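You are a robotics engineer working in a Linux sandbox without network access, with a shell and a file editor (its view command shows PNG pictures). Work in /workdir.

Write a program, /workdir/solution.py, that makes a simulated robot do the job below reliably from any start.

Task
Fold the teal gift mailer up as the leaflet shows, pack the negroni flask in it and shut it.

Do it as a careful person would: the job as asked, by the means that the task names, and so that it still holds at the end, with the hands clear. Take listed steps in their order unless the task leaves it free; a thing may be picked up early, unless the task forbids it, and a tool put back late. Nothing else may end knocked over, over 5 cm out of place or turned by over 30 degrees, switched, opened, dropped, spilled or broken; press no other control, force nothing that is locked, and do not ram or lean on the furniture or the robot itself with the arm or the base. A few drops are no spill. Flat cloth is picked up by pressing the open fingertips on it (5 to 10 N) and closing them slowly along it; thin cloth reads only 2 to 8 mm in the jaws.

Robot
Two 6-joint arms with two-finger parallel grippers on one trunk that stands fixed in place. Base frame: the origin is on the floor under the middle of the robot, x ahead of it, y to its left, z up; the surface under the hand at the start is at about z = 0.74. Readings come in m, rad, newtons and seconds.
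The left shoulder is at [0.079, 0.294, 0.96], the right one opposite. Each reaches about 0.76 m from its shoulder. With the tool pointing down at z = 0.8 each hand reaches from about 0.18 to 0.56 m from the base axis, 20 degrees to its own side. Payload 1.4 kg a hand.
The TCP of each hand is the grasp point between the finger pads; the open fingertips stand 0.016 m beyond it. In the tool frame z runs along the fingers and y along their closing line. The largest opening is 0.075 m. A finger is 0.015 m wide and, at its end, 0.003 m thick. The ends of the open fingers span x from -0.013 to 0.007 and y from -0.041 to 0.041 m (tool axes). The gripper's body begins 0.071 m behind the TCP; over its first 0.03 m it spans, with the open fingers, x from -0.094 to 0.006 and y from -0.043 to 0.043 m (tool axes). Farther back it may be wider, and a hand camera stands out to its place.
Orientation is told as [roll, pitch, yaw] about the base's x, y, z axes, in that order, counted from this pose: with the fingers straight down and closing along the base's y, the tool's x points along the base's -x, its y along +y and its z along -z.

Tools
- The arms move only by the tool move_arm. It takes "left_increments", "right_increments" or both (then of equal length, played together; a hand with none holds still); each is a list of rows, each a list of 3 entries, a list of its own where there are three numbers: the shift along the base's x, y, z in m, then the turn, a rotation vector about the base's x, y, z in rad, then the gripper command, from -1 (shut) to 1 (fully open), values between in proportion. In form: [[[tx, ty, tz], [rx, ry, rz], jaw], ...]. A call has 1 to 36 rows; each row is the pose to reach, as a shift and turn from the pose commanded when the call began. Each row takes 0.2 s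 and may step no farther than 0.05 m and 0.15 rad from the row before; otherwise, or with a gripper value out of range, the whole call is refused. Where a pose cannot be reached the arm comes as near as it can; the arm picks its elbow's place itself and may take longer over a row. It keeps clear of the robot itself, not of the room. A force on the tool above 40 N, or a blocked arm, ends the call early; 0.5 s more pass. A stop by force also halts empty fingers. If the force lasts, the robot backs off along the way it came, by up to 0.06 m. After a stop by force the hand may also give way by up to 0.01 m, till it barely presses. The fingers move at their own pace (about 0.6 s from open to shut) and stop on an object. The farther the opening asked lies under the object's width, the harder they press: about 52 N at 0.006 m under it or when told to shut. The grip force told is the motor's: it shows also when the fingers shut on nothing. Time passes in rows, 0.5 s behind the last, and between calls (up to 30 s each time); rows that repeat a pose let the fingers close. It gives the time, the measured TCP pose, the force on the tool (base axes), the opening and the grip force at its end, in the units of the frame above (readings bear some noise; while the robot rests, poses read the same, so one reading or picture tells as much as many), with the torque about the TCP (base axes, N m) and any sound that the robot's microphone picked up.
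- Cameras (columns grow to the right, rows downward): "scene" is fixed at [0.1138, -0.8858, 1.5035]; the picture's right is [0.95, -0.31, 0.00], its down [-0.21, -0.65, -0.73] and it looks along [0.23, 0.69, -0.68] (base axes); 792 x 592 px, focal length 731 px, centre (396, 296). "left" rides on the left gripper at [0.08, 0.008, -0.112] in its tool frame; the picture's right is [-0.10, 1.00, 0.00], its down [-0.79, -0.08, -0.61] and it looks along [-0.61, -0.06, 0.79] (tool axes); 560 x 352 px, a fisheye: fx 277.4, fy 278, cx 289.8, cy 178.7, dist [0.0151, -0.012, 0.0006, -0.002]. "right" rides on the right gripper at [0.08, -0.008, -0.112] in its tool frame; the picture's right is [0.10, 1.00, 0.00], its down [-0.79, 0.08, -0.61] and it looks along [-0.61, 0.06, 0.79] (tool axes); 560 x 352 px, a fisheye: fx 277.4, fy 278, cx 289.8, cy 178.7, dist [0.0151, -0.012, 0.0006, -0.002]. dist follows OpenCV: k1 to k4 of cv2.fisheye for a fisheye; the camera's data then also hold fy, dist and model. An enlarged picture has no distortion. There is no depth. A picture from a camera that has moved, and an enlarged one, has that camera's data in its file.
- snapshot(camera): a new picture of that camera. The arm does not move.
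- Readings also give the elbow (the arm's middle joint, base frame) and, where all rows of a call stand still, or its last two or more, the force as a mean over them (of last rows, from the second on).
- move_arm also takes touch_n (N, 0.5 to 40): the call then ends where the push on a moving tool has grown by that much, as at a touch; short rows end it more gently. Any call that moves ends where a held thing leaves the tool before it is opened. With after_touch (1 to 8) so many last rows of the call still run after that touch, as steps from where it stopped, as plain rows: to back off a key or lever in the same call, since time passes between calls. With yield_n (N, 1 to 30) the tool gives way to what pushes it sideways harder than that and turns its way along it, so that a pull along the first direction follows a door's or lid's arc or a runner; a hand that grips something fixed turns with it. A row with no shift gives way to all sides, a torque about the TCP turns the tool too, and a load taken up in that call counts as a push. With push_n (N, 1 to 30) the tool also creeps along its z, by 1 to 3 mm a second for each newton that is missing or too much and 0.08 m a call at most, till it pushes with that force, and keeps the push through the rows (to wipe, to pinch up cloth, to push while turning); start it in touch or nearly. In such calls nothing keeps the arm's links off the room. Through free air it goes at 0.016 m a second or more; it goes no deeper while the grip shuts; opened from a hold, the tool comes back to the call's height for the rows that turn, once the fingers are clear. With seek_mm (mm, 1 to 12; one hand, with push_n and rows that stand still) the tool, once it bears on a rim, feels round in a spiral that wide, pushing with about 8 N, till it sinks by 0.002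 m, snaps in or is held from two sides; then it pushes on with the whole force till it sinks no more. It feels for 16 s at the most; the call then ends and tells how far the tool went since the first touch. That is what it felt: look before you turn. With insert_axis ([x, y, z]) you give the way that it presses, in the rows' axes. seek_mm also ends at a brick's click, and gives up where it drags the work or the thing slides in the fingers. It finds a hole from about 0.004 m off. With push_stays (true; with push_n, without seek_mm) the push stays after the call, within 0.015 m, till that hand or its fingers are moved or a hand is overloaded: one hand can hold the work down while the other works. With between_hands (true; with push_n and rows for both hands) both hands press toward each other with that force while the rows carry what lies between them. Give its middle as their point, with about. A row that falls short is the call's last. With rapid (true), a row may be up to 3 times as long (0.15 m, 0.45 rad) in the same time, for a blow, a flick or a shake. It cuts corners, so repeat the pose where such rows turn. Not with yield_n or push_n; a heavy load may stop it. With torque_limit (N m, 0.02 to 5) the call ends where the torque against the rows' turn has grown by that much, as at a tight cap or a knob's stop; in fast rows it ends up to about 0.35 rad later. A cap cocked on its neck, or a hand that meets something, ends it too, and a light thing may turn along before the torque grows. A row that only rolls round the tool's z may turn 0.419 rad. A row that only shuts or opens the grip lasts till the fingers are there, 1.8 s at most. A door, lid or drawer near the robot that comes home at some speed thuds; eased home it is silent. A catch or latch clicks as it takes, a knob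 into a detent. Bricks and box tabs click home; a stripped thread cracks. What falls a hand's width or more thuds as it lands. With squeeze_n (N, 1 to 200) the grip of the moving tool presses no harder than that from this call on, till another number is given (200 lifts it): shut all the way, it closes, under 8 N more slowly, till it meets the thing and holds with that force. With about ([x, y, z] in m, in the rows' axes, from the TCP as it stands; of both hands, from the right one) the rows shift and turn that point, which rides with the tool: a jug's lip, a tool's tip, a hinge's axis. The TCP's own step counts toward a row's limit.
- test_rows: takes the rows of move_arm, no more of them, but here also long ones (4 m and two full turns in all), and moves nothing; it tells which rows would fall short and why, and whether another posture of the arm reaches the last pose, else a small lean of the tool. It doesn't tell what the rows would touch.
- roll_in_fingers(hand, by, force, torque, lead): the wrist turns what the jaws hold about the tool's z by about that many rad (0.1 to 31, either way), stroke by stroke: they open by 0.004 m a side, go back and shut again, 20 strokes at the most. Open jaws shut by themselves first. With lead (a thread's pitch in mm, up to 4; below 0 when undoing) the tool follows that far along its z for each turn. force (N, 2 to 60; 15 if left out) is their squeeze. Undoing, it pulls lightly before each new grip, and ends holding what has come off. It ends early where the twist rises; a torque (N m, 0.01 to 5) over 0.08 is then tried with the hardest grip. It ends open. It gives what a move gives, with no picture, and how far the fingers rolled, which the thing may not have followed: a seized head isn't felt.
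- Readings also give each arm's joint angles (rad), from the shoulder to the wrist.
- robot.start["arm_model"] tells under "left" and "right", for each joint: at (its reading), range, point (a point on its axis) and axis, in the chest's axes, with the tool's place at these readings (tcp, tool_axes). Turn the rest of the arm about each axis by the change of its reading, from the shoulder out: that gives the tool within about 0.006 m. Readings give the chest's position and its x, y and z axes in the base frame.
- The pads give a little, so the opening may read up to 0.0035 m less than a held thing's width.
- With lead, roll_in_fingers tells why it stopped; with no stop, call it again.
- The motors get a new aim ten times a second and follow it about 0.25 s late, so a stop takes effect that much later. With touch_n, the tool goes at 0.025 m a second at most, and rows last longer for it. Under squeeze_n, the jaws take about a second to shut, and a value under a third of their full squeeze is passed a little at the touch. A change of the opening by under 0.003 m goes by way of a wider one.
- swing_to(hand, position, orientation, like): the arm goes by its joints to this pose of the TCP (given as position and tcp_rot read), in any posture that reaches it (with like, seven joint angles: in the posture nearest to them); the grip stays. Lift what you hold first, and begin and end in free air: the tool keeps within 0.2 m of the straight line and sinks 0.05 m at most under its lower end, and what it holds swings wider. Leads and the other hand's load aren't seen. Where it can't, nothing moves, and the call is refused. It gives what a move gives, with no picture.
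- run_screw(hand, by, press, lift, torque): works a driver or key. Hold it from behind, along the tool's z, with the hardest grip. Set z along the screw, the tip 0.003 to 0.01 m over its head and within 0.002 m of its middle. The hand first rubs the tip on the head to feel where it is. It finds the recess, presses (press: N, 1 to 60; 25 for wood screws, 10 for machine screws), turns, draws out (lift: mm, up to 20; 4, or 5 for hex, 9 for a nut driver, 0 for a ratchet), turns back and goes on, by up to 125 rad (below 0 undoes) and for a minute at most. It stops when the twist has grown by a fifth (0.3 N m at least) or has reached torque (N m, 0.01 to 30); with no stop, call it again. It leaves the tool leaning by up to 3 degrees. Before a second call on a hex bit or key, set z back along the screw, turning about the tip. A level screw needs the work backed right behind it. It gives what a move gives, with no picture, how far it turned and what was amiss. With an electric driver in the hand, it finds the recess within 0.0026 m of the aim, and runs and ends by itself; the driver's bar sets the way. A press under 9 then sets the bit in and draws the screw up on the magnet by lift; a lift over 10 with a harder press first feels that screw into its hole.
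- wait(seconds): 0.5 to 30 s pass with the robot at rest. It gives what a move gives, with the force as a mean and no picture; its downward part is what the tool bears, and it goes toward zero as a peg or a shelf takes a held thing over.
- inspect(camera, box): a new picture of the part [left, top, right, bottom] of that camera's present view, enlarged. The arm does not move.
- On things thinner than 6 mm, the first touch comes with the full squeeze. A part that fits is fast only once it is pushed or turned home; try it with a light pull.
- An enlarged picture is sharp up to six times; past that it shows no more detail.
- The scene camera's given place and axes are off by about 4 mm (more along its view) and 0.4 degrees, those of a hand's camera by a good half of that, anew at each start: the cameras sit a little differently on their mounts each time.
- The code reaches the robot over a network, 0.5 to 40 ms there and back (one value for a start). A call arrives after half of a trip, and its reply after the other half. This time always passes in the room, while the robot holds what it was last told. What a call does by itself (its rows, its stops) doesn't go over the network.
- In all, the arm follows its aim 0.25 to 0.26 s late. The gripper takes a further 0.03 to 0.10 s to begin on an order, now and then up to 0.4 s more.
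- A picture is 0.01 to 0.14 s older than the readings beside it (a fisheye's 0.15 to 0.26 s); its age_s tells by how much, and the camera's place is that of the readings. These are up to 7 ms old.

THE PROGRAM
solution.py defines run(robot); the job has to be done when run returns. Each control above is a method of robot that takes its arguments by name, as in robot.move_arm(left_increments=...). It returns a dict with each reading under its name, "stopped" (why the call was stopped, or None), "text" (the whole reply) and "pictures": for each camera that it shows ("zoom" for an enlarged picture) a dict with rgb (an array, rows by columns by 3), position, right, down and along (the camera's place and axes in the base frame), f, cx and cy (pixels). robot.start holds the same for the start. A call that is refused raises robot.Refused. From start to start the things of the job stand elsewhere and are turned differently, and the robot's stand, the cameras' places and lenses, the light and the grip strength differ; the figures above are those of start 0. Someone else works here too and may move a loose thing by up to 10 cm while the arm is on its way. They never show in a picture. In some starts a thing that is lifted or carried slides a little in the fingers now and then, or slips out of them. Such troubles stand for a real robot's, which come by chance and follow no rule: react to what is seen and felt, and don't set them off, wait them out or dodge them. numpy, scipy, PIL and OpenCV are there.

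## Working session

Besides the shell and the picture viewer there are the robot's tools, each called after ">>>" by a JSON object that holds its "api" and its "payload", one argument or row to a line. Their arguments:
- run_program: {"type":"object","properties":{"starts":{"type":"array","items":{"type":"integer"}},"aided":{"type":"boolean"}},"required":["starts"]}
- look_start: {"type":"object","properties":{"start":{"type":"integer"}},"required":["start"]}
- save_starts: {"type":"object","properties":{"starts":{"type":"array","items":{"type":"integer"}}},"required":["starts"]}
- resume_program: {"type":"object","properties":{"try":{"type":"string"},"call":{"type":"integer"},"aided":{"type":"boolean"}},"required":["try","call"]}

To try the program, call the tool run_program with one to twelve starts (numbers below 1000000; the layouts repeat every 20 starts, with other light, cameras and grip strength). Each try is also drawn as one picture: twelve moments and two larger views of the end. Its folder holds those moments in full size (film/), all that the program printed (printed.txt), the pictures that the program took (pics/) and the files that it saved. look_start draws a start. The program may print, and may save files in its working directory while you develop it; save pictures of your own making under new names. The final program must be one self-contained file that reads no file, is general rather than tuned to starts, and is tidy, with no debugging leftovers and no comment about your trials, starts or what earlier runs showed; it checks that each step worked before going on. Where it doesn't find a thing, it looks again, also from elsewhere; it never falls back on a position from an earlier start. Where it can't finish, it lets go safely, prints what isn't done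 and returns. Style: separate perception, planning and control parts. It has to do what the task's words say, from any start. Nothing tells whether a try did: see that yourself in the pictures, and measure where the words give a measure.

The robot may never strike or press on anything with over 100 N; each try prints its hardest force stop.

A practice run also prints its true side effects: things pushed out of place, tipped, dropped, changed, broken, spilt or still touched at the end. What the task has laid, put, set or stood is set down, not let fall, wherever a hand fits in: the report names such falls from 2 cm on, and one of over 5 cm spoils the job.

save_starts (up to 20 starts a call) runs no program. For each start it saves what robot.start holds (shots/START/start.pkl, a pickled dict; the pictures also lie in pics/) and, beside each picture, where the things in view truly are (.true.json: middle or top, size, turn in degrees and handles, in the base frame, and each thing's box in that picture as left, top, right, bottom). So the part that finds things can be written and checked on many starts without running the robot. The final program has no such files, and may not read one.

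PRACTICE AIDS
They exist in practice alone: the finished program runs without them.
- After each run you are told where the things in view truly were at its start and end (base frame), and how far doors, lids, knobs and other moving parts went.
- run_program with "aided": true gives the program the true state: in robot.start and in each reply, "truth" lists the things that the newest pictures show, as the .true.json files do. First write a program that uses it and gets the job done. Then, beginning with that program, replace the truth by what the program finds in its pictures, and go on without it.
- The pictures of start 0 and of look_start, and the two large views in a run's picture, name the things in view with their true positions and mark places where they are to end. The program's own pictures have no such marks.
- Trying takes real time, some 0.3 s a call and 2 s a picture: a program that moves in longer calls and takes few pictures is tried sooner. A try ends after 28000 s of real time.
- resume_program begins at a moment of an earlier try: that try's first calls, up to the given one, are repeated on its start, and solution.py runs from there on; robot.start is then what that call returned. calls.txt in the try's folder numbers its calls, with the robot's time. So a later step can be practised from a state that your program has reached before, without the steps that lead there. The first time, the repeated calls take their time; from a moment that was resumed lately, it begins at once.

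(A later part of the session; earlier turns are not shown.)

```bash
cd /workdir; ls; wc -l src/*; cat src/p.py; cat src/x.py; cat src/e6.py
```

```text
__pycache__
a1.py
a2.py
a3.py
a4.py
a5.py
a6.py
a7.py
build.sh
cal1.pkl
dry.py
geo.py
lay.pkl
lay.py
montage.py
pics
rect.py
runs
s1.py
s2.py
s3.py
s4.py
shots
show.sh
solution.py
src
start0
t1.py
t2.py
tool.py
   84 src/10_geom.py
  168 src/20_arm.py
   92 src/30_card.py
  154 src/40_see.py
  207 src/60_ctl.py
   31 src/base0.py
   64 src/card0.py
   39 src/dev.py
   31 src/e1.py
   34 src/e2.py
   22 src/e3.py
   18 src/e4.py
   20 src/e5.py
    2 src/e6.py
   10 src/e7.py
  169 src/p.py
   29 src/x.py
 1174 total
def pad(s,u,v,z,out,back=0,f=(0,0,0),o=30):
    """aim such that the outer pad's edge is at v and the lowest corner at z"""
    a=A(s,u,v,z,0,back,out,f=f,o=o);R=a.tip[:3,:3];e=R@[0,s*o/2,0]
    lowest=min((R@[x,s*(o/2+y),0])[2] for x in(-5,4) for y in(0,2))
    a.tip[:3,3]-=np.r_[e[:2],lowest]*MM;return a
def padat(s,ref,aim): return np.array(ref)+B[:3,:3].T@(M.servos[s].tip()-aim.tip)[:3,3]/MM*[1,s,1]
def pry(s,u,hinge,r,out=12,f=11,top=38,back=0):
    def P(t,d,z,f=0): return pad(s,u,hinge+(r+d)*np.cos(t*DEG),z+(r+d)*np.sin(t*DEG),out,back,(0,-f*np.cos(t*DEG),-f*np.sin(t*DEG)))
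    for k in range(3):
        M.path({s:[P(0,10,25),P(0,4,5),P(0,3,-4)]},.08);z0=padat(s,(0,0,0),P(0,0,0))[2]
        M.path({s:[P(0,-4,z0-1,f/2),P(0,-4,z0-1.5,f),P(0,-4,z0-1.5,f)]},.04);seat=padat(s,(0,0,0),P(0,0,z0))
        M.path({s:[P(t,-4,z0,f) for t in (1,2,*np.linspace(0,top,5)[1:])]},.04)
        e=padat(s,(0,0,0),P(top,-4,z0));rep(f'pry z0 {z0:.1f} seat {seat} o {M.servos[s].read_opening/MM:.1f}',s)
        if e[1]>-6: D.wait(seconds=1.5)
        M.path({s:[P(top,6,z0+2),P(top-4,16,z0)]},.06);rep('off')
        if e[1]>-6: return
    raise Failed('pry')
def holder(s,u,v,att=(90,0,25),f=12):
    M.swing({s:A(s,u,v,70,*att)});M.path({s:[A(s,u,v,14,*att),A(s,u,v,4,*att),A(s,u,v,4,*att,f=(0,0,-f))]})
def up(s,d=60):
    a=M.servos[s].aim();M.path({s:[Aim(shift(0,0,.006)@a.tip,a.opening),Aim(shift(0,0,d*MM)@a.tip,a.opening)]},.12)
DRY=0
def fork(wall,w,e,g,r,h,o,n=0):
    F=panel_frames({wall:w,(wall+' ear',1):e},B)[wall+' ear',1];sg=1 if wall=='back' else -1
    z=-np.array([sg*np.sin(g*DEG),np.cos(g*DEG),0]);y=np.array([0,0,-1.])
    return Aim(F@pose(np.c_[np.cross(y,z),y,z],np.array([sg*(54+h),90+r,1.3+n])*MM),o*MM)
def L(s,u,r,t): return A(s,u,90+r*np.cos(t*DEG)-10.6,r*np.sin(t*DEG)+10.6,0,0,45,o=30)
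def park(s): M.swing({s:A(s,-70,260,150,0,-10,10)})

def drag(x,y,yaw=0):
    global B
    M.swing({s:A(s,10,80,60,0,0,10) for s in SIDES});M.path({s:[A(s,10,80,12,0,0,10),A(s,10,80,1,0,0,10)] for s in SIDES})
    B=on_table((x,y,yaw*DEG));M.path({s:[A(s,10,80,1,0,0,10)] for s in SIDES});M.path({s:[A(s,10,80,10,0,0,10),A(s,10,100,70,0,0,10)] for s in SIDES});rep('drag');retrue()
def leeway(s,aims):
    m=arms[s];q=M.servos[s].wanted;r=9
    for a in aims:
        q=m.solve(a.tip,q);r=min(r,m.room(q))
        if r<0: break
    return r
def lowest(a): return min(apply(at,so.corners)[:,2].min() for k,(so,at) in hand_solids(a.tip,a.opening).items() if k[-1]!=0)-TABLE_Z
def stroke(wall,r,h,keys,hold):
    """keys: (w,e,g,dx,yaw)"""
    global B
    sg=1 if wall=='back' else -1;B0=B;g0=keys[0][2];c=12
    def P(w,e,g,dx,yaw,o=0,back=0):
        global B
        B=shift(dx*MM,0,0)@B0@shift(sg*.054,.1,0)@delta(np.r_[0,0,0,0,0,yaw*DEG])@shift(-sg*.054,-.1,0)
        a=fork(wall,w,e,g,r+c*np.cos(g0*DEG)+(back-c)*np.cos(g*DEG),h+c*np.sin(g0*DEG)+(back-c)*np.sin(g*DEG),o);B=B0
        a.lift=max(0,.013-lowest(a));a.tip[2,3]+=a.lift;return a
    for i,(a,b) in enumerate(zip(keys,keys[1:])):
        K=[P(*k) for k in np.linspace(a,b,5)[1:]];lw=leeway(1,K)/DEG
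        M.path({1:K},.05,.5);rep('%s lift%.0f room%.0f o%.1f F%s'%(b[:3],K[-1].lift/MM,lw,M.servos[1].read_opening/MM,M.reply['left_wrist_force']),1)
        if DRY: print(b,K[-1].lift/MM,lw,(M.servos[1].joints/DEG).round())
        if i+1 in hold: zoom();D.wait(seconds=hold[i+1]);rep('held')
    M.path({1:[P(*b,26),P(*b,26,55)]},.06);rep('free')
    B=shift(b[3]*MM,0,0)@B0;retrue()
    M.path({1:[A(1,sg*45,190,110,0,0,20)]},.1)
def take_ear(wall,e,g,r,h):
    sg=1 if wall=='back' else -1;u=sg*76
    M.swing({1:pad(1,u,150,40,12)});holder(-1,*((-30,30,(90,0,25)) if sg<0 else (22,20,(90,-22,22))),f=11)
    pry(1,u,90,51)
    M.path({1:[L(1,u,64,14),L(1,u,58,4)]},.06)
    M.path({1:[L(1,u,43,5),L(1,u,43,14),L(1,u,43,26),L(1,u,42,38),L(1,u,41,47),fork(wall,0,50,3,30,24,24,9),fork(wall,0,e,g/2,24,26,24,9),fork(wall,0,e,g,r,h,24,9)]},.04);rep('fork',1);assert DRY or D.folds[wall+' ear',1]>20
    M.path({1:[fork(wall,0,e,g,r,h,0)]*2});rep('clamp %.1f'%(M.servos[1].read_opening/MM),1);zoom(u,90,90)
    up(-1,75);park(-1)
def K(s,*k): return A(s,*k[:6],o=k[6] if len(k)>6 else 0)
def drag2(x,y,yaw=0):
    global B
    at=(90,-5,33)
    M.swing({s:A(s,0,80,90,*at) for s in SIDES});M.path({s:[A(s,0,52,45,*at),A(s,0,52,12,*at),A(s,0,52,1,*at)] for s in SIDES})
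    B=on_table((x,y,yaw*DEG));M.path({s:[A(s,0,52,1,*at)] for s in SIDES});M.path({s:[A(s,0,52,12,*at),A(s,0,70,90,*at)] for s in SIDES});rep('drag');retrue()
def hold(s,u=5,v=44,att=(90,-5,29),f=6):
    M.path({s:[A(s,u,v+30,90,*att),A(s,u,v,14,*att),A(s,u,v,4,*att),A(s,u,v,4,*att,f=(0,0,-f))]},.1)
def arc(sg,e,r,z,*att): l=.17 if sg>0 else .05;return (sg*(54+z*l-r*np.sin(e*DEG)),90+r*np.cos(e*DEG),z+r*np.sin(e*DEG)*l,*att)
def ears(s):
    M.path({s:[K(s,15,165,90,15,-10,45)]},.1,.6);hold(-s,f=3)
    M.path({s:[K(s,70,175,45,15,-5,56),K(s,*arc(1,-38,42,26,15,0,57))]},.1)
    M.follow({s:[K(s,*arc(1,e,32,25,*a)) for e,*a in((-8,15,0,57),(25,20,-15,55),(55,45,-28,47),(85,75,-28,40),(108,90,-25,37),(124,90,-25,37),(128,90,-25,37))]});D.wait(seconds=5);rep('bear',s)
    M.path({s:[K(s,*k) for k in[(24,85,30,90,-25,37),(20,130,35,90,-15,37),(-10,135,85,90,0,30),(-85,125,80,90,-5,30),arc(-1,-45,42,26,90,-12,35)]]},.12)
    M.follow({s:[K(s,*arc(-1,e,32,25,90,b,35)) for e,b in((-8,-8),(25,-8),(55,-5),(85,0),(108,0),(124,0),(128,0))]});D.wait(seconds=5);rep('fear',s)
    M.path({s:[K(s,*k) for k in[(-25,85,30,90,0,35),(-20,130,35,90,0,35),(-10,130,90,90,-5,30)]]},.12);up(-s,85);D.snapshot(camera=NAME[s]);rep('done')
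def rollpt(s,O,b,r,out,o,u=-18,back=-22,n=3):
    d=lambda a:np.array([np.cos(a*DEG),np.sin(a*DEG)])
    v,z=np.array([93.2,1.3])+55.1*d(O)+6.9*d(O+b/2)+r*d(O+b)+n*d(O+b-90)
    a=K(s,u,v,z,0,back,out,o);a.tip[:3,3]+=a.tip[:3,:3]@[0,s*(o/2)*MM,0];return a
def side_up(s):
    M.path({s:[K(s,-10,190,90,0,-16,15),pad(s,-2,220,35,12,-8)]},.15,1);hold(-s,-15,40,(0,-23,6),f=6)
    d=lambda a:np.array([np.cos(a*DEG),np.sin(a*DEG)])
    def P(O,b,dr,z,f=0):
        v,h=np.array([93.2,z])+55.1*d(O)+6.9*d(O+b/2)+(54.6+dr)*d(O+b)
        return pad(s,-2,v,h,12,-8-b/7,(0,*(-f*d(O+b))))
    M.path({s:[P(0,0,10,25),P(0,0,4,5),P(0,0,3,-4)]},.08);z0=padat(s,(0,0,0),P(0,0,0,0))[2]
    M.path({s:[P(0,0,-4,z0-1,6),P(0,0,-4,z0-1.5,12),P(0,0,-4,z0-1.5,12)]},.04);rep('seat',s)
    M.path({s:[P(O,b,-4,z0,12) for O,b in((0,1),(0,2),(1,10),(2,20),(3,30),(4,40))]},.04);rep('pry',s)
    for k in ((4,52,-4,z0,8),(4,64,-4,z0,6),(4,74,-4,z0,4)): M.path({s:[P(*k)]},.05);rep(f'{k[:2]} {FF()}',s)
    D.wait(seconds=2);M.path({s:[P(4,60,-4,0),P(4,45,-2,0),P(4,35,20,0)]},.08);rep('up')
    M.path({s:[K(s,-18,225,30,0,-20,45),rollpt(s,0,8,66,45,0)]});rep('behind')
    steps(s,[rollpt(s,*k) for k in((0,11,38,45,0),(8,24,37,45,0),(25,36,37,42,0),(50,42,37,35,0),(70,48,37,28,0),(86,50,37,20,0))]);D.wait(seconds=3)
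    M.path({s:[rollpt(s,*k) for k in((65,35,37,30,0),(40,25,38,35,0))]});rep('raised')
def side_roll(s,pr=1):
    steps(s,[rollpt(s,*k) for k in((55,35,37,32,0),(70,45,36,25,18),(86,50,36,15,36))]);pr and prop2(-s);keep()
    roll2(s)
def roll2(s):
    steps(s,[rollpt(s,*k) for k in((90,80,37,6,54),(90,105,39,0,58),(90,130,40,0,50),(90,148,40,0,38))],most=12)
    P=lambda z,o:K(s,-18,min(89.8,95.5-o/2),z,0,-22,0,o);ro=lambda:'%.1f '%(M.servos[s].read_opening/MM)+FF()
    steps(s,[P(20,32),P(10,38)],most=6);keep()
    for k in range(3):
        M.path({s:[P(10,26),P(10,14),P(10,0),P(10,0)][k and 1:]},.03);rep('shut '+ro(),s)
        if M.servos[s].read_opening<.0105: break
    M.path({s:[P(10,0)]*5},squeeze_n=8);rep('light '+ro(),s)
    for z,f in((8,8),(6,14),(4,16)): M.path({s:[Aim(P(z,0).tip,0,(0,0,-f))]},.02);rep('wipe '+ro(),s)
    M.path({s:[Aim(P(4,0).tip,0,(0,0,-10))]*5},squeeze_n=4);rep('lighter '+ro(),s)
    M.path({s:[K(s,-18,89.8,6,0,-22,0,16),K(s,-18,89.8,9,0,-22,0,60),K(s,-35,90,90,0,-22,0,60)]},squeeze_n=200);D.snapshot(camera=NAME[s]);rep('free')
def carry(x,y,yaw=0,s=1):
    global B
    def P(z,o,lift=0): return K(s,-54-z*.03,28,z+lift,90,2,10,o)
    M.swing({s:P(85,36)});M.path({s:[P(24,36),P(24,0),P(24,0),P(24,0,3)]},.1);rep('grip',s)
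    B=on_table((x,y,yaw*DEG));M.path({s:[P(24,0,3),P(24,0),P(24,30),P(85,30)]});rep('carry');retrue()
def FF(): return ' '.join(n[0].upper()+'F'+str(np.round(M.reply[n+'_wrist_force']).astype(int)) for n in('left','right'))
def steps(s,keys,speed=.06,cams=(),most=10):
    for k in keys:
        M.follow({s:[k if isinstance(k,Aim) else K(s,*k)]},most,speed)
        for c in cams: D.snapshot(camera=NAME[c]) if c else zoom()
        v=M.servos[s];f=np.linalg.pinv(v.model.jacobian(v.joints)[:3].T)@(v.trim*v.STIFFNESS);rep(f'{np.round(W(s)).astype(int)} t{np.round(f).astype(int)} {FF()}',s)
def upright(s):
    M.path({s:[K(s,15,175,90,15,-10,45)]},.1,.6);hold(-s,0,44,(90,-12,29),f=3)
    M.path({s:[K(s,70,150,50,15,-5,56),K(s,82,100,36,15,0,57),K(s,78,82,34,15,0,57)]},.1)
    for u in (60,55,51): M.follow({s:[K(s,u,82,35,15,0,57)]},5);rep(f'b{u} {FF()}',s)
    D.wait(seconds=4);rep('held')
    M.path({s:[K(s,66,82,35,15,0,57)]},.02);rep('rel')
    M.path({s:[K(s,*k) for k in[(70,150,45,15,-5,56),(-10,150,70,60,0,40),(-82,125,60,90,-5,30),(-78,75,38,90,-12,25)]]},.12)
    for u in (-62,-57,-53): M.follow({s:[K(s,u,75,39,90,-12,25)]},5);rep(f'f{u} {FF()}',s)
    D.wait(seconds=4);rep('held')
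    M.path({s:[K(s,-70,75,39,90,-12,25)]},.02);rep('rel')
    M.path({s:[K(s,-75,120,80,90,-5,30)]},.12);up(-s,85);D.wait(seconds=10);zoom();rep('done')
def warc(sg,w,r,v,n,*att): return (sg*(54+r*np.cos(w*DEG)+n*np.sin(w*DEG)),v,1.3+r*np.sin(w*DEG)-n*np.cos(w*DEG),*att)
def bend(sg,v,at,peak,n0):
    for w,r in((78,50),(88,46),(100,41),(115,37),(135,37),(peak,39),(peak,39)):
        N=2.5*min(1,(w-78)/40);t=1.3*np.clip((150-w)/30,0,1);c,si=np.cos(w*DEG),np.sin(w*DEG)
        k=warc(sg,w,r,v,np.interp(w,[90,156],[n0,3]),*at)
        a=A(1,*k,f=(sg*N*(-si-t*c),0,N*(c-t*si)))
        M.follow({1:[a]},4 if w>120 else 0);rep(f'{w} {FF()}',1)
    zoom();D.wait(seconds=5);rep('held')
    M.path({1:[K(1,*warc(sg,w,40,v,n0,*at)) for w in(135,115,95,70)]});rep('rel')
def press_walls(pb=156,pf=156,held=1):
    h=(0,185,4,90,0,35)
    if held: M.path({-1:[A(-1,0,170,90,*h[3:],o=70),A(-1,0,185,14,*h[3:],o=70),A(-1,*h,o=70),A(-1,*h,o=70,f=(0,0,-4))]},.1)
    at=(-15,16,45)
    M.path({1:[K(1,20,175,90,0,0,35),K(1,88,160,50,-15,8,45),K(1,88,125,44,*at),K(1,*warc(1,58,52,76,7,*at))]},.1)
    bend(1,76,at,pb,7);M.path({1:[K(1,80,160,50,-15,8,45)]});retrue()
    at=(90,-22,25)
    M.path({1:[K(1,10,175,90,20,-5,35),K(1,-80,100,90,*at),K(1,-88,40,60,*at),K(1,*warc(-1,58,52,30,4,*at))]},.12)
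    bend(-1,30,at,pf,4);M.path({1:[K(1,-70,110,90,*at)]})
    if held: up(-1,85)
    D.wait(seconds=5);rep('rel');zoom()
def earpt(s,w,o,dz=0,r=30,h=34):
    return K(s,54+h*np.cos(w*DEG)-r*np.sin(w*DEG)-dz*.3,91,1.3+h*np.sin(w*DEG)+r*np.cos(w*DEG)+dz,0,-22-(w-77),0,o)
def prop(s):
    up(s,85);M.path({s:[earpt(s,77,40,45),earpt(s,77,40),earpt(s,77,0),earpt(s,77,0)]},.1);rep('clamp %.1f'%(M.servos[s].read_opening/MM),s)
    M.path({s:[Aim(earpt(s,79,0).tip,0,(0,0,-8))]})
def prop2(s): M.path({s:[Aim(earpt(s,w,0).tip,0,(0,0,-8)) for w in(86,94)]});rep(f'prop {FF()}',s)
def unprop(s): M.path({s:[earpt(s,95,40),earpt(s,95,40,60)]},.1);rep('unprop')
def press_front(peak=156):
    at=(90,-30,30);M.path({1:[K(1,-80,130,90,*at)]},.15);hold(-1,28,38,(90,0,29),f=8)
    M.path({1:[K(1,-88,45,60,*at),K(1,*warc(-1,58,44,45,4,*at))]},.12)
    for w in (78,100,120,140,peak,peak): M.follow({1:[K(1,*warc(-1,w,42,45,3.5,*at))]},8);rep(f'f{w} {FF()}',1)
    D.wait(seconds=5);M.path({1:[K(1,*warc(-1,w,42,45,5,*at)) for w in(135,115,95,75)]+[K(1,-70,110,90,*at)]});up(-1,85);rep('rel')
def seat(s):
    at=(0,-22,5);M.path({s:[K(s,-18,88,80,*at),K(s,-18,88,60,*at),A(s,-18,88,57,*at,f=(0,0,-10))]});D.wait(seconds=2);rep(f'seat {W(s)} '+FF(),s);M.path({s:[K(s,-25,88,90,*at)]});D.snapshot(camera=NAME[s]);rep('')
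def A(s,u,v,z,yaw=0,back=0,out=0,f=(0,0,0),o=0): return Aim(B@pose(attitude(s,yaw,back,out),np.array([u,s*v,z])*MM),o*MM,B[:3,:3]@(np.array(f)*[1,s,1]))
def W(s): return (inv(B)@M.servos[s].tip())[:3,3]/MM*[1,s,1]
def rep(tag,*ss):
    x=''
    for s in ss:
        v=M.servos[s];x+=f" {NAME[s][0]}{B[:3,:3].T@(v.tip()-v.aim().tip)[:3,3]/MM*[1,s,1]}"
    m=D.things['teal gift mailer'];p=inv(B)@G@on_table(D.place())
    D.p(' '.join(f"{D.n} {tag} {x} | {ff({k:v for k,v in D.fresh.items() if abs(v-D.shown.get(k,0))>.9})} @{p[0,3]/MM:.0f},{p[1,3]/MM:.0f},{np.arctan2(p[1,0],p[0,0])/DEG:.0f}".split())+(f" z{m['centre'][2]} tilt{m['tilt']}" if m['tilt']>0.5 or m['centre'][2]>.7425 else ''))
    D.shown.update({k:v for k,v in D.fresh.items() if abs(v-D.shown.get(k,0))>.9})
def zoom(u=0,v=0,w=130,z=40):
    v0=View(dict(LENS,rgb=np.zeros((1,1,3))),0);x,y=v0.project(apply(inv(C.camera(v0))@B,[[u*MM,v*MM,z*MM]]))[0]
    D.inspect(camera='scene',box=[max(x-w,0),max(y-w*.75,0),min(x+w,792),min(y+w*.75,592)])
def keep(): save_state(D,(arms,C,M.servos,B,LENS,G))
def retrue():
    global B
    B=G@on_table(D.place())
def run(robot):
    global D,M,C,B,arms,LENS,G
    D=robot=Dev(robot);D.shown={}
    try:
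        M=Motion.__new__(Motion);M.robot=D;M.reply=D.start
        arms,C,M.servos,B,LENS,*G=load_state(D,STATE)
        for v in M.servos.values(): v.trim=getattr(v,'trim',0.)
        D.snapshot(camera='scene');G=G[0] if G else B@inv(on_table(D.place()))
        experiment()
    except (Failed,AssertionError): D.p("FAILED",[(f.name,f.line[:50]) for f in traceback.extract_tb(sys.exc_info()[2])[1:4]],sys.exc_info()[1]);zoom()
def close(s,y=0,w=46):
    v0=View(dict(model='fisheye',dist=[0.0151,-0.012,0.0006,-0.002],f=277.4,fy=278,cx=289.8,cy=178.7,rgb=np.zeros((1,1,3))),s)
    x,y=v0.project(apply(inv(arms[s].mount)@TIP,[[0,y*MM,0]]))[0];D.inspect(camera=NAME[s],box=[x-w,y-w*.63,x+w,y+w*.63])
def experiment():
    rep('start');roll2(1);assert D.folds['outer',1]>85;unprop(-1);retrue();park(-1);seat(1);keep();carry(.365,.11,-5);keep();side_up(-1);keep();side_roll(-1,0);up(1,85);seat(-1);zoom();keep()
```

```bash
cd /workdir; cat src/10_geom.py src/20_arm.py src/30_card.py
```

```text
import pickle
import re
import time

import cv2
import numpy as np
from scipy.spatial import ConvexHull
from scipy.spatial.transform import Rotation

# =============================================================================
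# Geometry
# =============================================================================

MM = 0.001
DEG = np.pi / 180
TABLE_Z = 0.74
LEFT, RIGHT = 1, -1
SIDES = (LEFT, RIGHT)
NAME = {LEFT: "left", RIGHT: "right"}
DOWN = np.diag([-1.0, 1.0, -1.0])


class Failed(Exception):
    """A step could not be done."""


def rotv(vector):
    return cv2.Rodrigues(np.asarray(vector, float))[0]


def logr(matrix):
    return Rotation.from_matrix(matrix).as_rotvec()


def pose(rotation, position):
    out = np.eye(4)
    out[:3, :3] = rotation
    out[:3, 3] = position
    return out


def shift(x, y, z):
    return pose(np.eye(3), (x, y, z))


def inv(frame):
    return pose(frame[:3, :3].T, -frame[:3, :3].T @ frame[:3, 3])


def apply(frame, points):
    return np.asarray(points) @ frame[:3, :3].T + frame[:3, 3]


def delta(six):
    return pose(rotv(six[3:]), six[:3])


def undelta(frame):
    return np.r_[frame[:3, 3], logr(frame[:3, :3])]


def gap(goal, now):
    """Shift and turn, in base axes, that lead from one pose to another."""
    return np.r_[goal[:3, 3] - now[:3, 3], logr(goal[:3, :3] @ now[:3, :3].T)]


def blend(a, b, part):
    step = gap(b, a) * part
    return pose(rotv(step[3:]) @ a[:3, :3], a[:3, 3] + step[:3])


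def on_table(place):
    """Frame of a thing that lies on the table at (x, y, yaw)."""
    return pose(rotv((0, 0, place[2])), (place[0], place[1], TABLE_Z))


def wrap(angle, period=2 * np.pi):
    return (angle + period / 2) % period - period / 2


def cross(a, b):
    return a[..., [1, 2, 0]] * b[..., [2, 0, 1]] - a[..., [2, 0, 1]] * b[..., [1, 2, 0]]


# =============================================================================
# Model of an arm and its hand
# =============================================================================

TIP = shift(0, 0, 0.016)
REAL_JOINTS = [0, 1, 3, 4, 5, 6]


class ArmModel:
    """Kinematics as read from the motors, and as corrected by the cameras.

    The correction holds: joint zeros (6), sag of the joints under gravity (6),
    seat of the arm (6) and seat of the hand's camera (6).
    """

    SPREAD = np.r_[[0.02, 0.03, 0.03, 0.05, 0.05, 0.05], [1e-5, 0.002, 0.003, 0.02, 0.02, 0.02],
                   [0.012] * 3, [0.025] * 3, [0.002] * 3, [0.004] * 3]

    def __init__(self, start, side):
        given = start["arm_model"][NAME[side]]
        chest = pose(np.array(start["chest axes"]).T, start["chest position"])
        self.side = side
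        self.rest = np.array(given["at"])[REAL_JOINTS]
        self.low, self.high = np.array(given["range"])[REAL_JOINTS].T
        self.points = apply(chest, given["point"])[REAL_JOINTS]
        axes = np.array(given["axis"])[REAL_JOINTS] @ chest[:3, :3].T
        self.axes = axes / np.linalg.norm(axes, axis=1)[:, None]
        self.tool = pose(rotv(logr(chest[:3, :3] @ np.array(given["tool_axes"]).T)),
                         apply(chest, given["tcp"]))
        self.mount = inv(read_pose(start, side)) @ camera_pose(start["pictures"][NAME[side]])
        self.correction = np.zeros(len(self.SPREAD))

    def chain(self, joints):
        """Read TCP pose, and each joint's axis and a point on it."""
        turn, offset = np.eye(3), np.zeros(3)
        axes, points = np.empty((6, 3)), np.empty((6, 3))
        for i, angle in enumerate(joints - self.rest):
            axes[i] = turn @ self.axes[i]
            points[i] = turn @ self.points[i] + offset
            turn = turn @ rotv(self.axes[i] * angle)
            offset = points[i] - turn @ self.points[i]
        return pose(turn, offset) @ self.tool, axes, points

    def read_tcp(self, joints):
        return self.chain(joints)[0]

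    def jacobian(self, joints):
        tcp, axes, points = self.chain(joints)
        return np.vstack([cross(axes, (tcp @ TIP)[:3, 3] - points).T, axes.T])

    def tip(self, joints, correction=None):
        """Where the end of the shut fingers truly is."""
        fix = self.correction if correction is None else correction
        tcp, axes, points = self.chain(joints)
        load = -10 * cross(axes, apply(tcp, (-0.044, 0, -0.13)) - points)[:, 2]
        seat = shift(*self.points[0])
        return (seat @ delta(fix[12:18]) @ inv(seat)
                @ self.read_tcp(joints + fix[:6] + fix[6:12] * load) @ TIP)

    def camera(self, joints, correction=None):
        fix = self.correction if correction is None else correction
        return self.tip(joints, fix) @ inv(TIP) @ self.mount @ delta(fix[18:])

    def solve(self, goal, seed=None, forward=None):
        """Joint angles that bring the fingertips to the goal, or None."""
        forward = forward or self.tip
        if seed is None:
            way = goal[:3, 3] - self.points[0]
            swing = -self.side * np.arctan2(way[1], way[0])
            yaw = np.arctan2(-goal[0, 1] - goal[1, 0], goal[1, 1] - goal[0, 0])
            seed = [swing, 0.6, 1.6, 0.9, np.pi / 2, wrap(swing + self.side * yaw)]
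        joints = np.array(seed, float)
        for _ in range(30):
            miss = gap(goal, forward(joints))
            if np.abs(miss).max() < 2e-5:
                return joints
            jac = self.jacobian(joints)
            step = jac.T @ np.linalg.solve(jac @ jac.T + 1e-5 * np.eye(6), miss)
            joints += step * min(1, 0.4 / np.abs(step).max())
        return None

    def room(self, joints):
        """Distance (rad) from the joints' ends and from a stretched elbow."""
        if joints is None:
            return -1.0
        return min((joints - self.low).min(), (self.high - joints).min(), joints[2] - 0.4)


def read_pose(reply, side):
    turn = Rotation.from_euler("xyz", reply[NAME[side] + "_tcp_rot"]).as_matrix()
    return pose(turn @ DOWN, reply[NAME[side] + "_position"])


def camera_pose(picture):
    axes = np.array([picture["right"], picture["down"], picture["along"]]).T
    return pose(rotv(logr(axes)), picture["position"])


class Solid:
    """A convex body, with points spread along its edges."""

    def __init__(self, corners, spacing=0.004):
        self.corners = np.array(corners, float)
        hull = ConvexHull(self.corners)
        self.planes = np.unique(hull.equations.round(6), axis=0)
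        points = [self.corners]
        for face, neighbours in enumerate(hull.neighbors):
            for skip, other in enumerate(neighbours):
                if other > face and hull.equations[face, :3] @ hull.equations[other, :3] < 0.999:
                    a, b = self.corners[np.delete(hull.simplices[face], skip)]
                    points.append(np.linspace(a, b, int(np.linalg.norm(b - a) / spacing) + 2)[1:-1])
        self.points = np.vstack(points)
        self.middle = self.corners.mean(0)
        self.radius = np.linalg.norm(self.corners - self.middle, axis=1).max()

    def distance(self, points):
        return (points @ self.planes[:, :3].T + self.planes[:, 3]).max(1)

    def hides(self, eye, points, margin=0.0):
        """Which of the lines from the eye to the points pass through the body."""
        start = self.planes[:, :3] @ eye + self.planes[:, 3] - margin
        rate = (points - eye) @ self.planes[:, :3].T + 1e-12
        at = -start / rate
        return np.where(rate < 0, at, 0).max(1) < np.where(rate > 0, at, 1).min(1)


def loft(*sections, spacing=0.004):
    """Solid through rectangles (z, x0, x1, y0, y1), given in mm."""
    return Solid([np.array([x, y, z]) * MM for z, x0, x1, y0, y1 in sections
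                  for x in (x0, x1) for y in (y0, y1)], spacing)


FINGER_SECTIONS = [(0, -7, 6, 0, 3), (-25, -26, 7, 0, 6.5), (-58, -50, 8, 1.5, 15),
                   (-75, -94, 8, 2.5, 20), (-85, -94, 8, 3, 21)]
FINGER = {s: [loft(*[(z, x0, x1, s * y0, s * y1) for z, x0, x1, y0, y1 in pair])
              for pair in zip(FINGER_SECTIONS, FINGER_SECTIONS[1:])] for s in SIDES}
HAND_BODY = {
    "rail": loft((-85, -98, 12, -50, 50), (-112, -98, 12, -50, 50), spacing=0.008),
    "motor": loft((-112, -90, -14, -30, 30), (-220, -76, -12, -32, 32), spacing=0.008),
    "camera": loft((-113, 64, 100, -21, 21), (-150, 64, 100, -21, 21), spacing=0.008),
    "bracket": loft((-125, -14, 70, -12, 12), (-150, -14, 70, -12, 12), spacing=0.008)}
FULL_OPENING = 0.075


def hand_solids(tip, opening):
    """The parts of a hand: name -> (solid, frame)."""
    parts = {name: (solid, tip) for name, solid in HAND_BODY.items()}
    for s in SIDES:
        for i, solid in enumerate(FINGER[s]):
            parts["finger", s, i] = (solid, tip @ shift(0, s * opening / 2, 0))
    return parts


def clearances(these, those, within=0.02):
    """Distances of the pairs of parts that are near each other."""
    found = {}
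    for name, (a, at_a) in these.items():
        middle, back = apply(at_a, a.middle), inv(at_a)
        for other, (b, at_b) in those.items():
            if np.linalg.norm(middle - apply(at_b, b.middle)) < a.radius + b.radius + within:
                b_in_a = back @ at_b
                distance = min(a.distance(apply(b_in_a, b.points)).min(),
                               b.distance(apply(inv(b_in_a), a.points)).min())
                if distance < within:
                    found[name, other] = distance
    return found


# =============================================================================
# Model of the mailer
#
# Its frame lies under the middle of its floor: u toward the lid, v to the left.
# =============================================================================

THICK = 0.0026


class Panel:
    """A stiff piece of the blank; outline and hinge are in mm, as it lies flat."""

    def __init__(self, parent, hinge, axis, outline):
        self.parent = parent
        self.hinge = np.r_[np.array(hinge) * MM, THICK / 2]
        self.axis = np.r_[axis, 0.0]
        if cv2.contourArea(np.float32(outline), True) < 0:
            outline = outline[::-1]
        self.outline = np.array(outline) * MM
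        self.solid = Solid([(u, v, z) for u, v in self.outline for z in (0, THICK)])

    def covers(self, point):
        return cv2.pointPolygonTest(np.float32(self.outline / MM), tuple(point / MM), False) >= 0


def make_panels():
    def mirrored(half):
        return half + [(u, -v) for u, v in half[::-1]]

    panels = {
        "floor": Panel(None, (0, 0), (1, 0), mirrored([(-54, 93.2), (54, 93.2)])),
        "front": Panel("floor", (-54, 0), (0, 1), mirrored(
            [(-99, 0.1), (-100.4, 5.2), (-104.2, 9.1), (-109.6, 10.5), (-109.6, 90.8), (-54, 90.8)])),
        "back": Panel("floor", (54, 0), (0, -1), mirrored([(54, 90.8), (109, 90.8)])),
        "lid": Panel("back", (109, 0), (0, -1), mirrored([(109, 83.3), (215, 83.3)])),
        "flap": Panel("lid", (213.5, 0), (0, -1), mirrored(
            [(213.5, 78.1), (244, 78.1), (251.3, 76), (258.3, 71.6), (262.6, 64.6), (264.7, 57)]))}
    ear = [(57.7, 90), (57.7, 137), (61.5, 141), (92, 141), (105.6, 117), (108, 90)]
    beside = [
        ("front ear", "front", 90, [(-u, v) for u, v in ear]),
        ("back ear", "back", 90, ear),
        ("wing", "lid", 82, [(113, 82), (114.3, 90), (117.7, 98), (125, 107.2), (138, 117.5),
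                             (157.5, 129), (192.5, 129), (209.3, 82)]),
        ("outer", "floor", 93.2, [(-54.5, 93.2), (-55.8, 99), (-55.8, 149.8), (55.8, 149.8),
                                  (55.8, 99), (54.5, 93.2)]),
        ("top", "outer", 148.3, [(-51.8, 148.3), (-51.5, 155.2), (51.5, 155.2), (51.8, 148.3)]),
        ("inner", "top", 155.2, [(-51.5, 155.2), (-48.7, 209.8), (-39, 209.8), (-37, 212.8),
                                 (-20, 212.8), (-18, 209.8), (18, 209.8), (20, 212.8), (37, 212.8),
                                 (39, 209.8), (48.7, 209.8), (51.5, 155.2)])]
    for s in SIDES:
        for name, parent, hinge, outline in beside:
            panels[name, s] = Panel(parent if parent in panels else (parent, s), (0, s * hinge),
                                    (s, 0), [(u, s * v) for u, v in outline])
    return panels


PANELS = make_panels()


def panel_frames(folds, frame=np.eye(4)):
    """Where each panel lies when the creases are folded by these angles (degrees)."""
    frames = {}
    for name, panel in PANELS.items():
        turn = rotv(panel.axis * folds.get(name, 0.0) * DEG)
        frames[name] = frames.get(panel.parent, frame) @ pose(turn, panel.hinge - turn @ panel.hinge)
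    return frames


def card_solids(folds, frame):
    return {name: (PANELS[name].solid, at) for name, at in panel_frames(folds, frame).items()}


def edge_samples(panel, spacing=0.004):
    """Points along a panel's outline, each with the way out of the panel."""
    for a, b in zip(panel.outline, np.roll(panel.outline, -1, 0)):
        length = np.linalg.norm(b - a)
        if length > 0.006 and max(abs(a[1]), abs(b[1])) < 0.211:
            count = int(length / spacing)
            for part in (np.arange(count) + 0.5) / count:
                yield a + part * (b - a), np.array([b[1] - a[1], a[0] - b[0]]) / length


def flat_outline():
    rim = [(np.r_[point, THICK], np.r_[out, 0]) for panel in PANELS.values()
           for point, out in edge_samples(panel)
           if not any(other.covers(point + 0.006 * out) for other in PANELS.values())]
    return np.array([point for point, _ in rim]), np.array([out for _, out in rim])


RIM, RIM_OUT = flat_outline()
```

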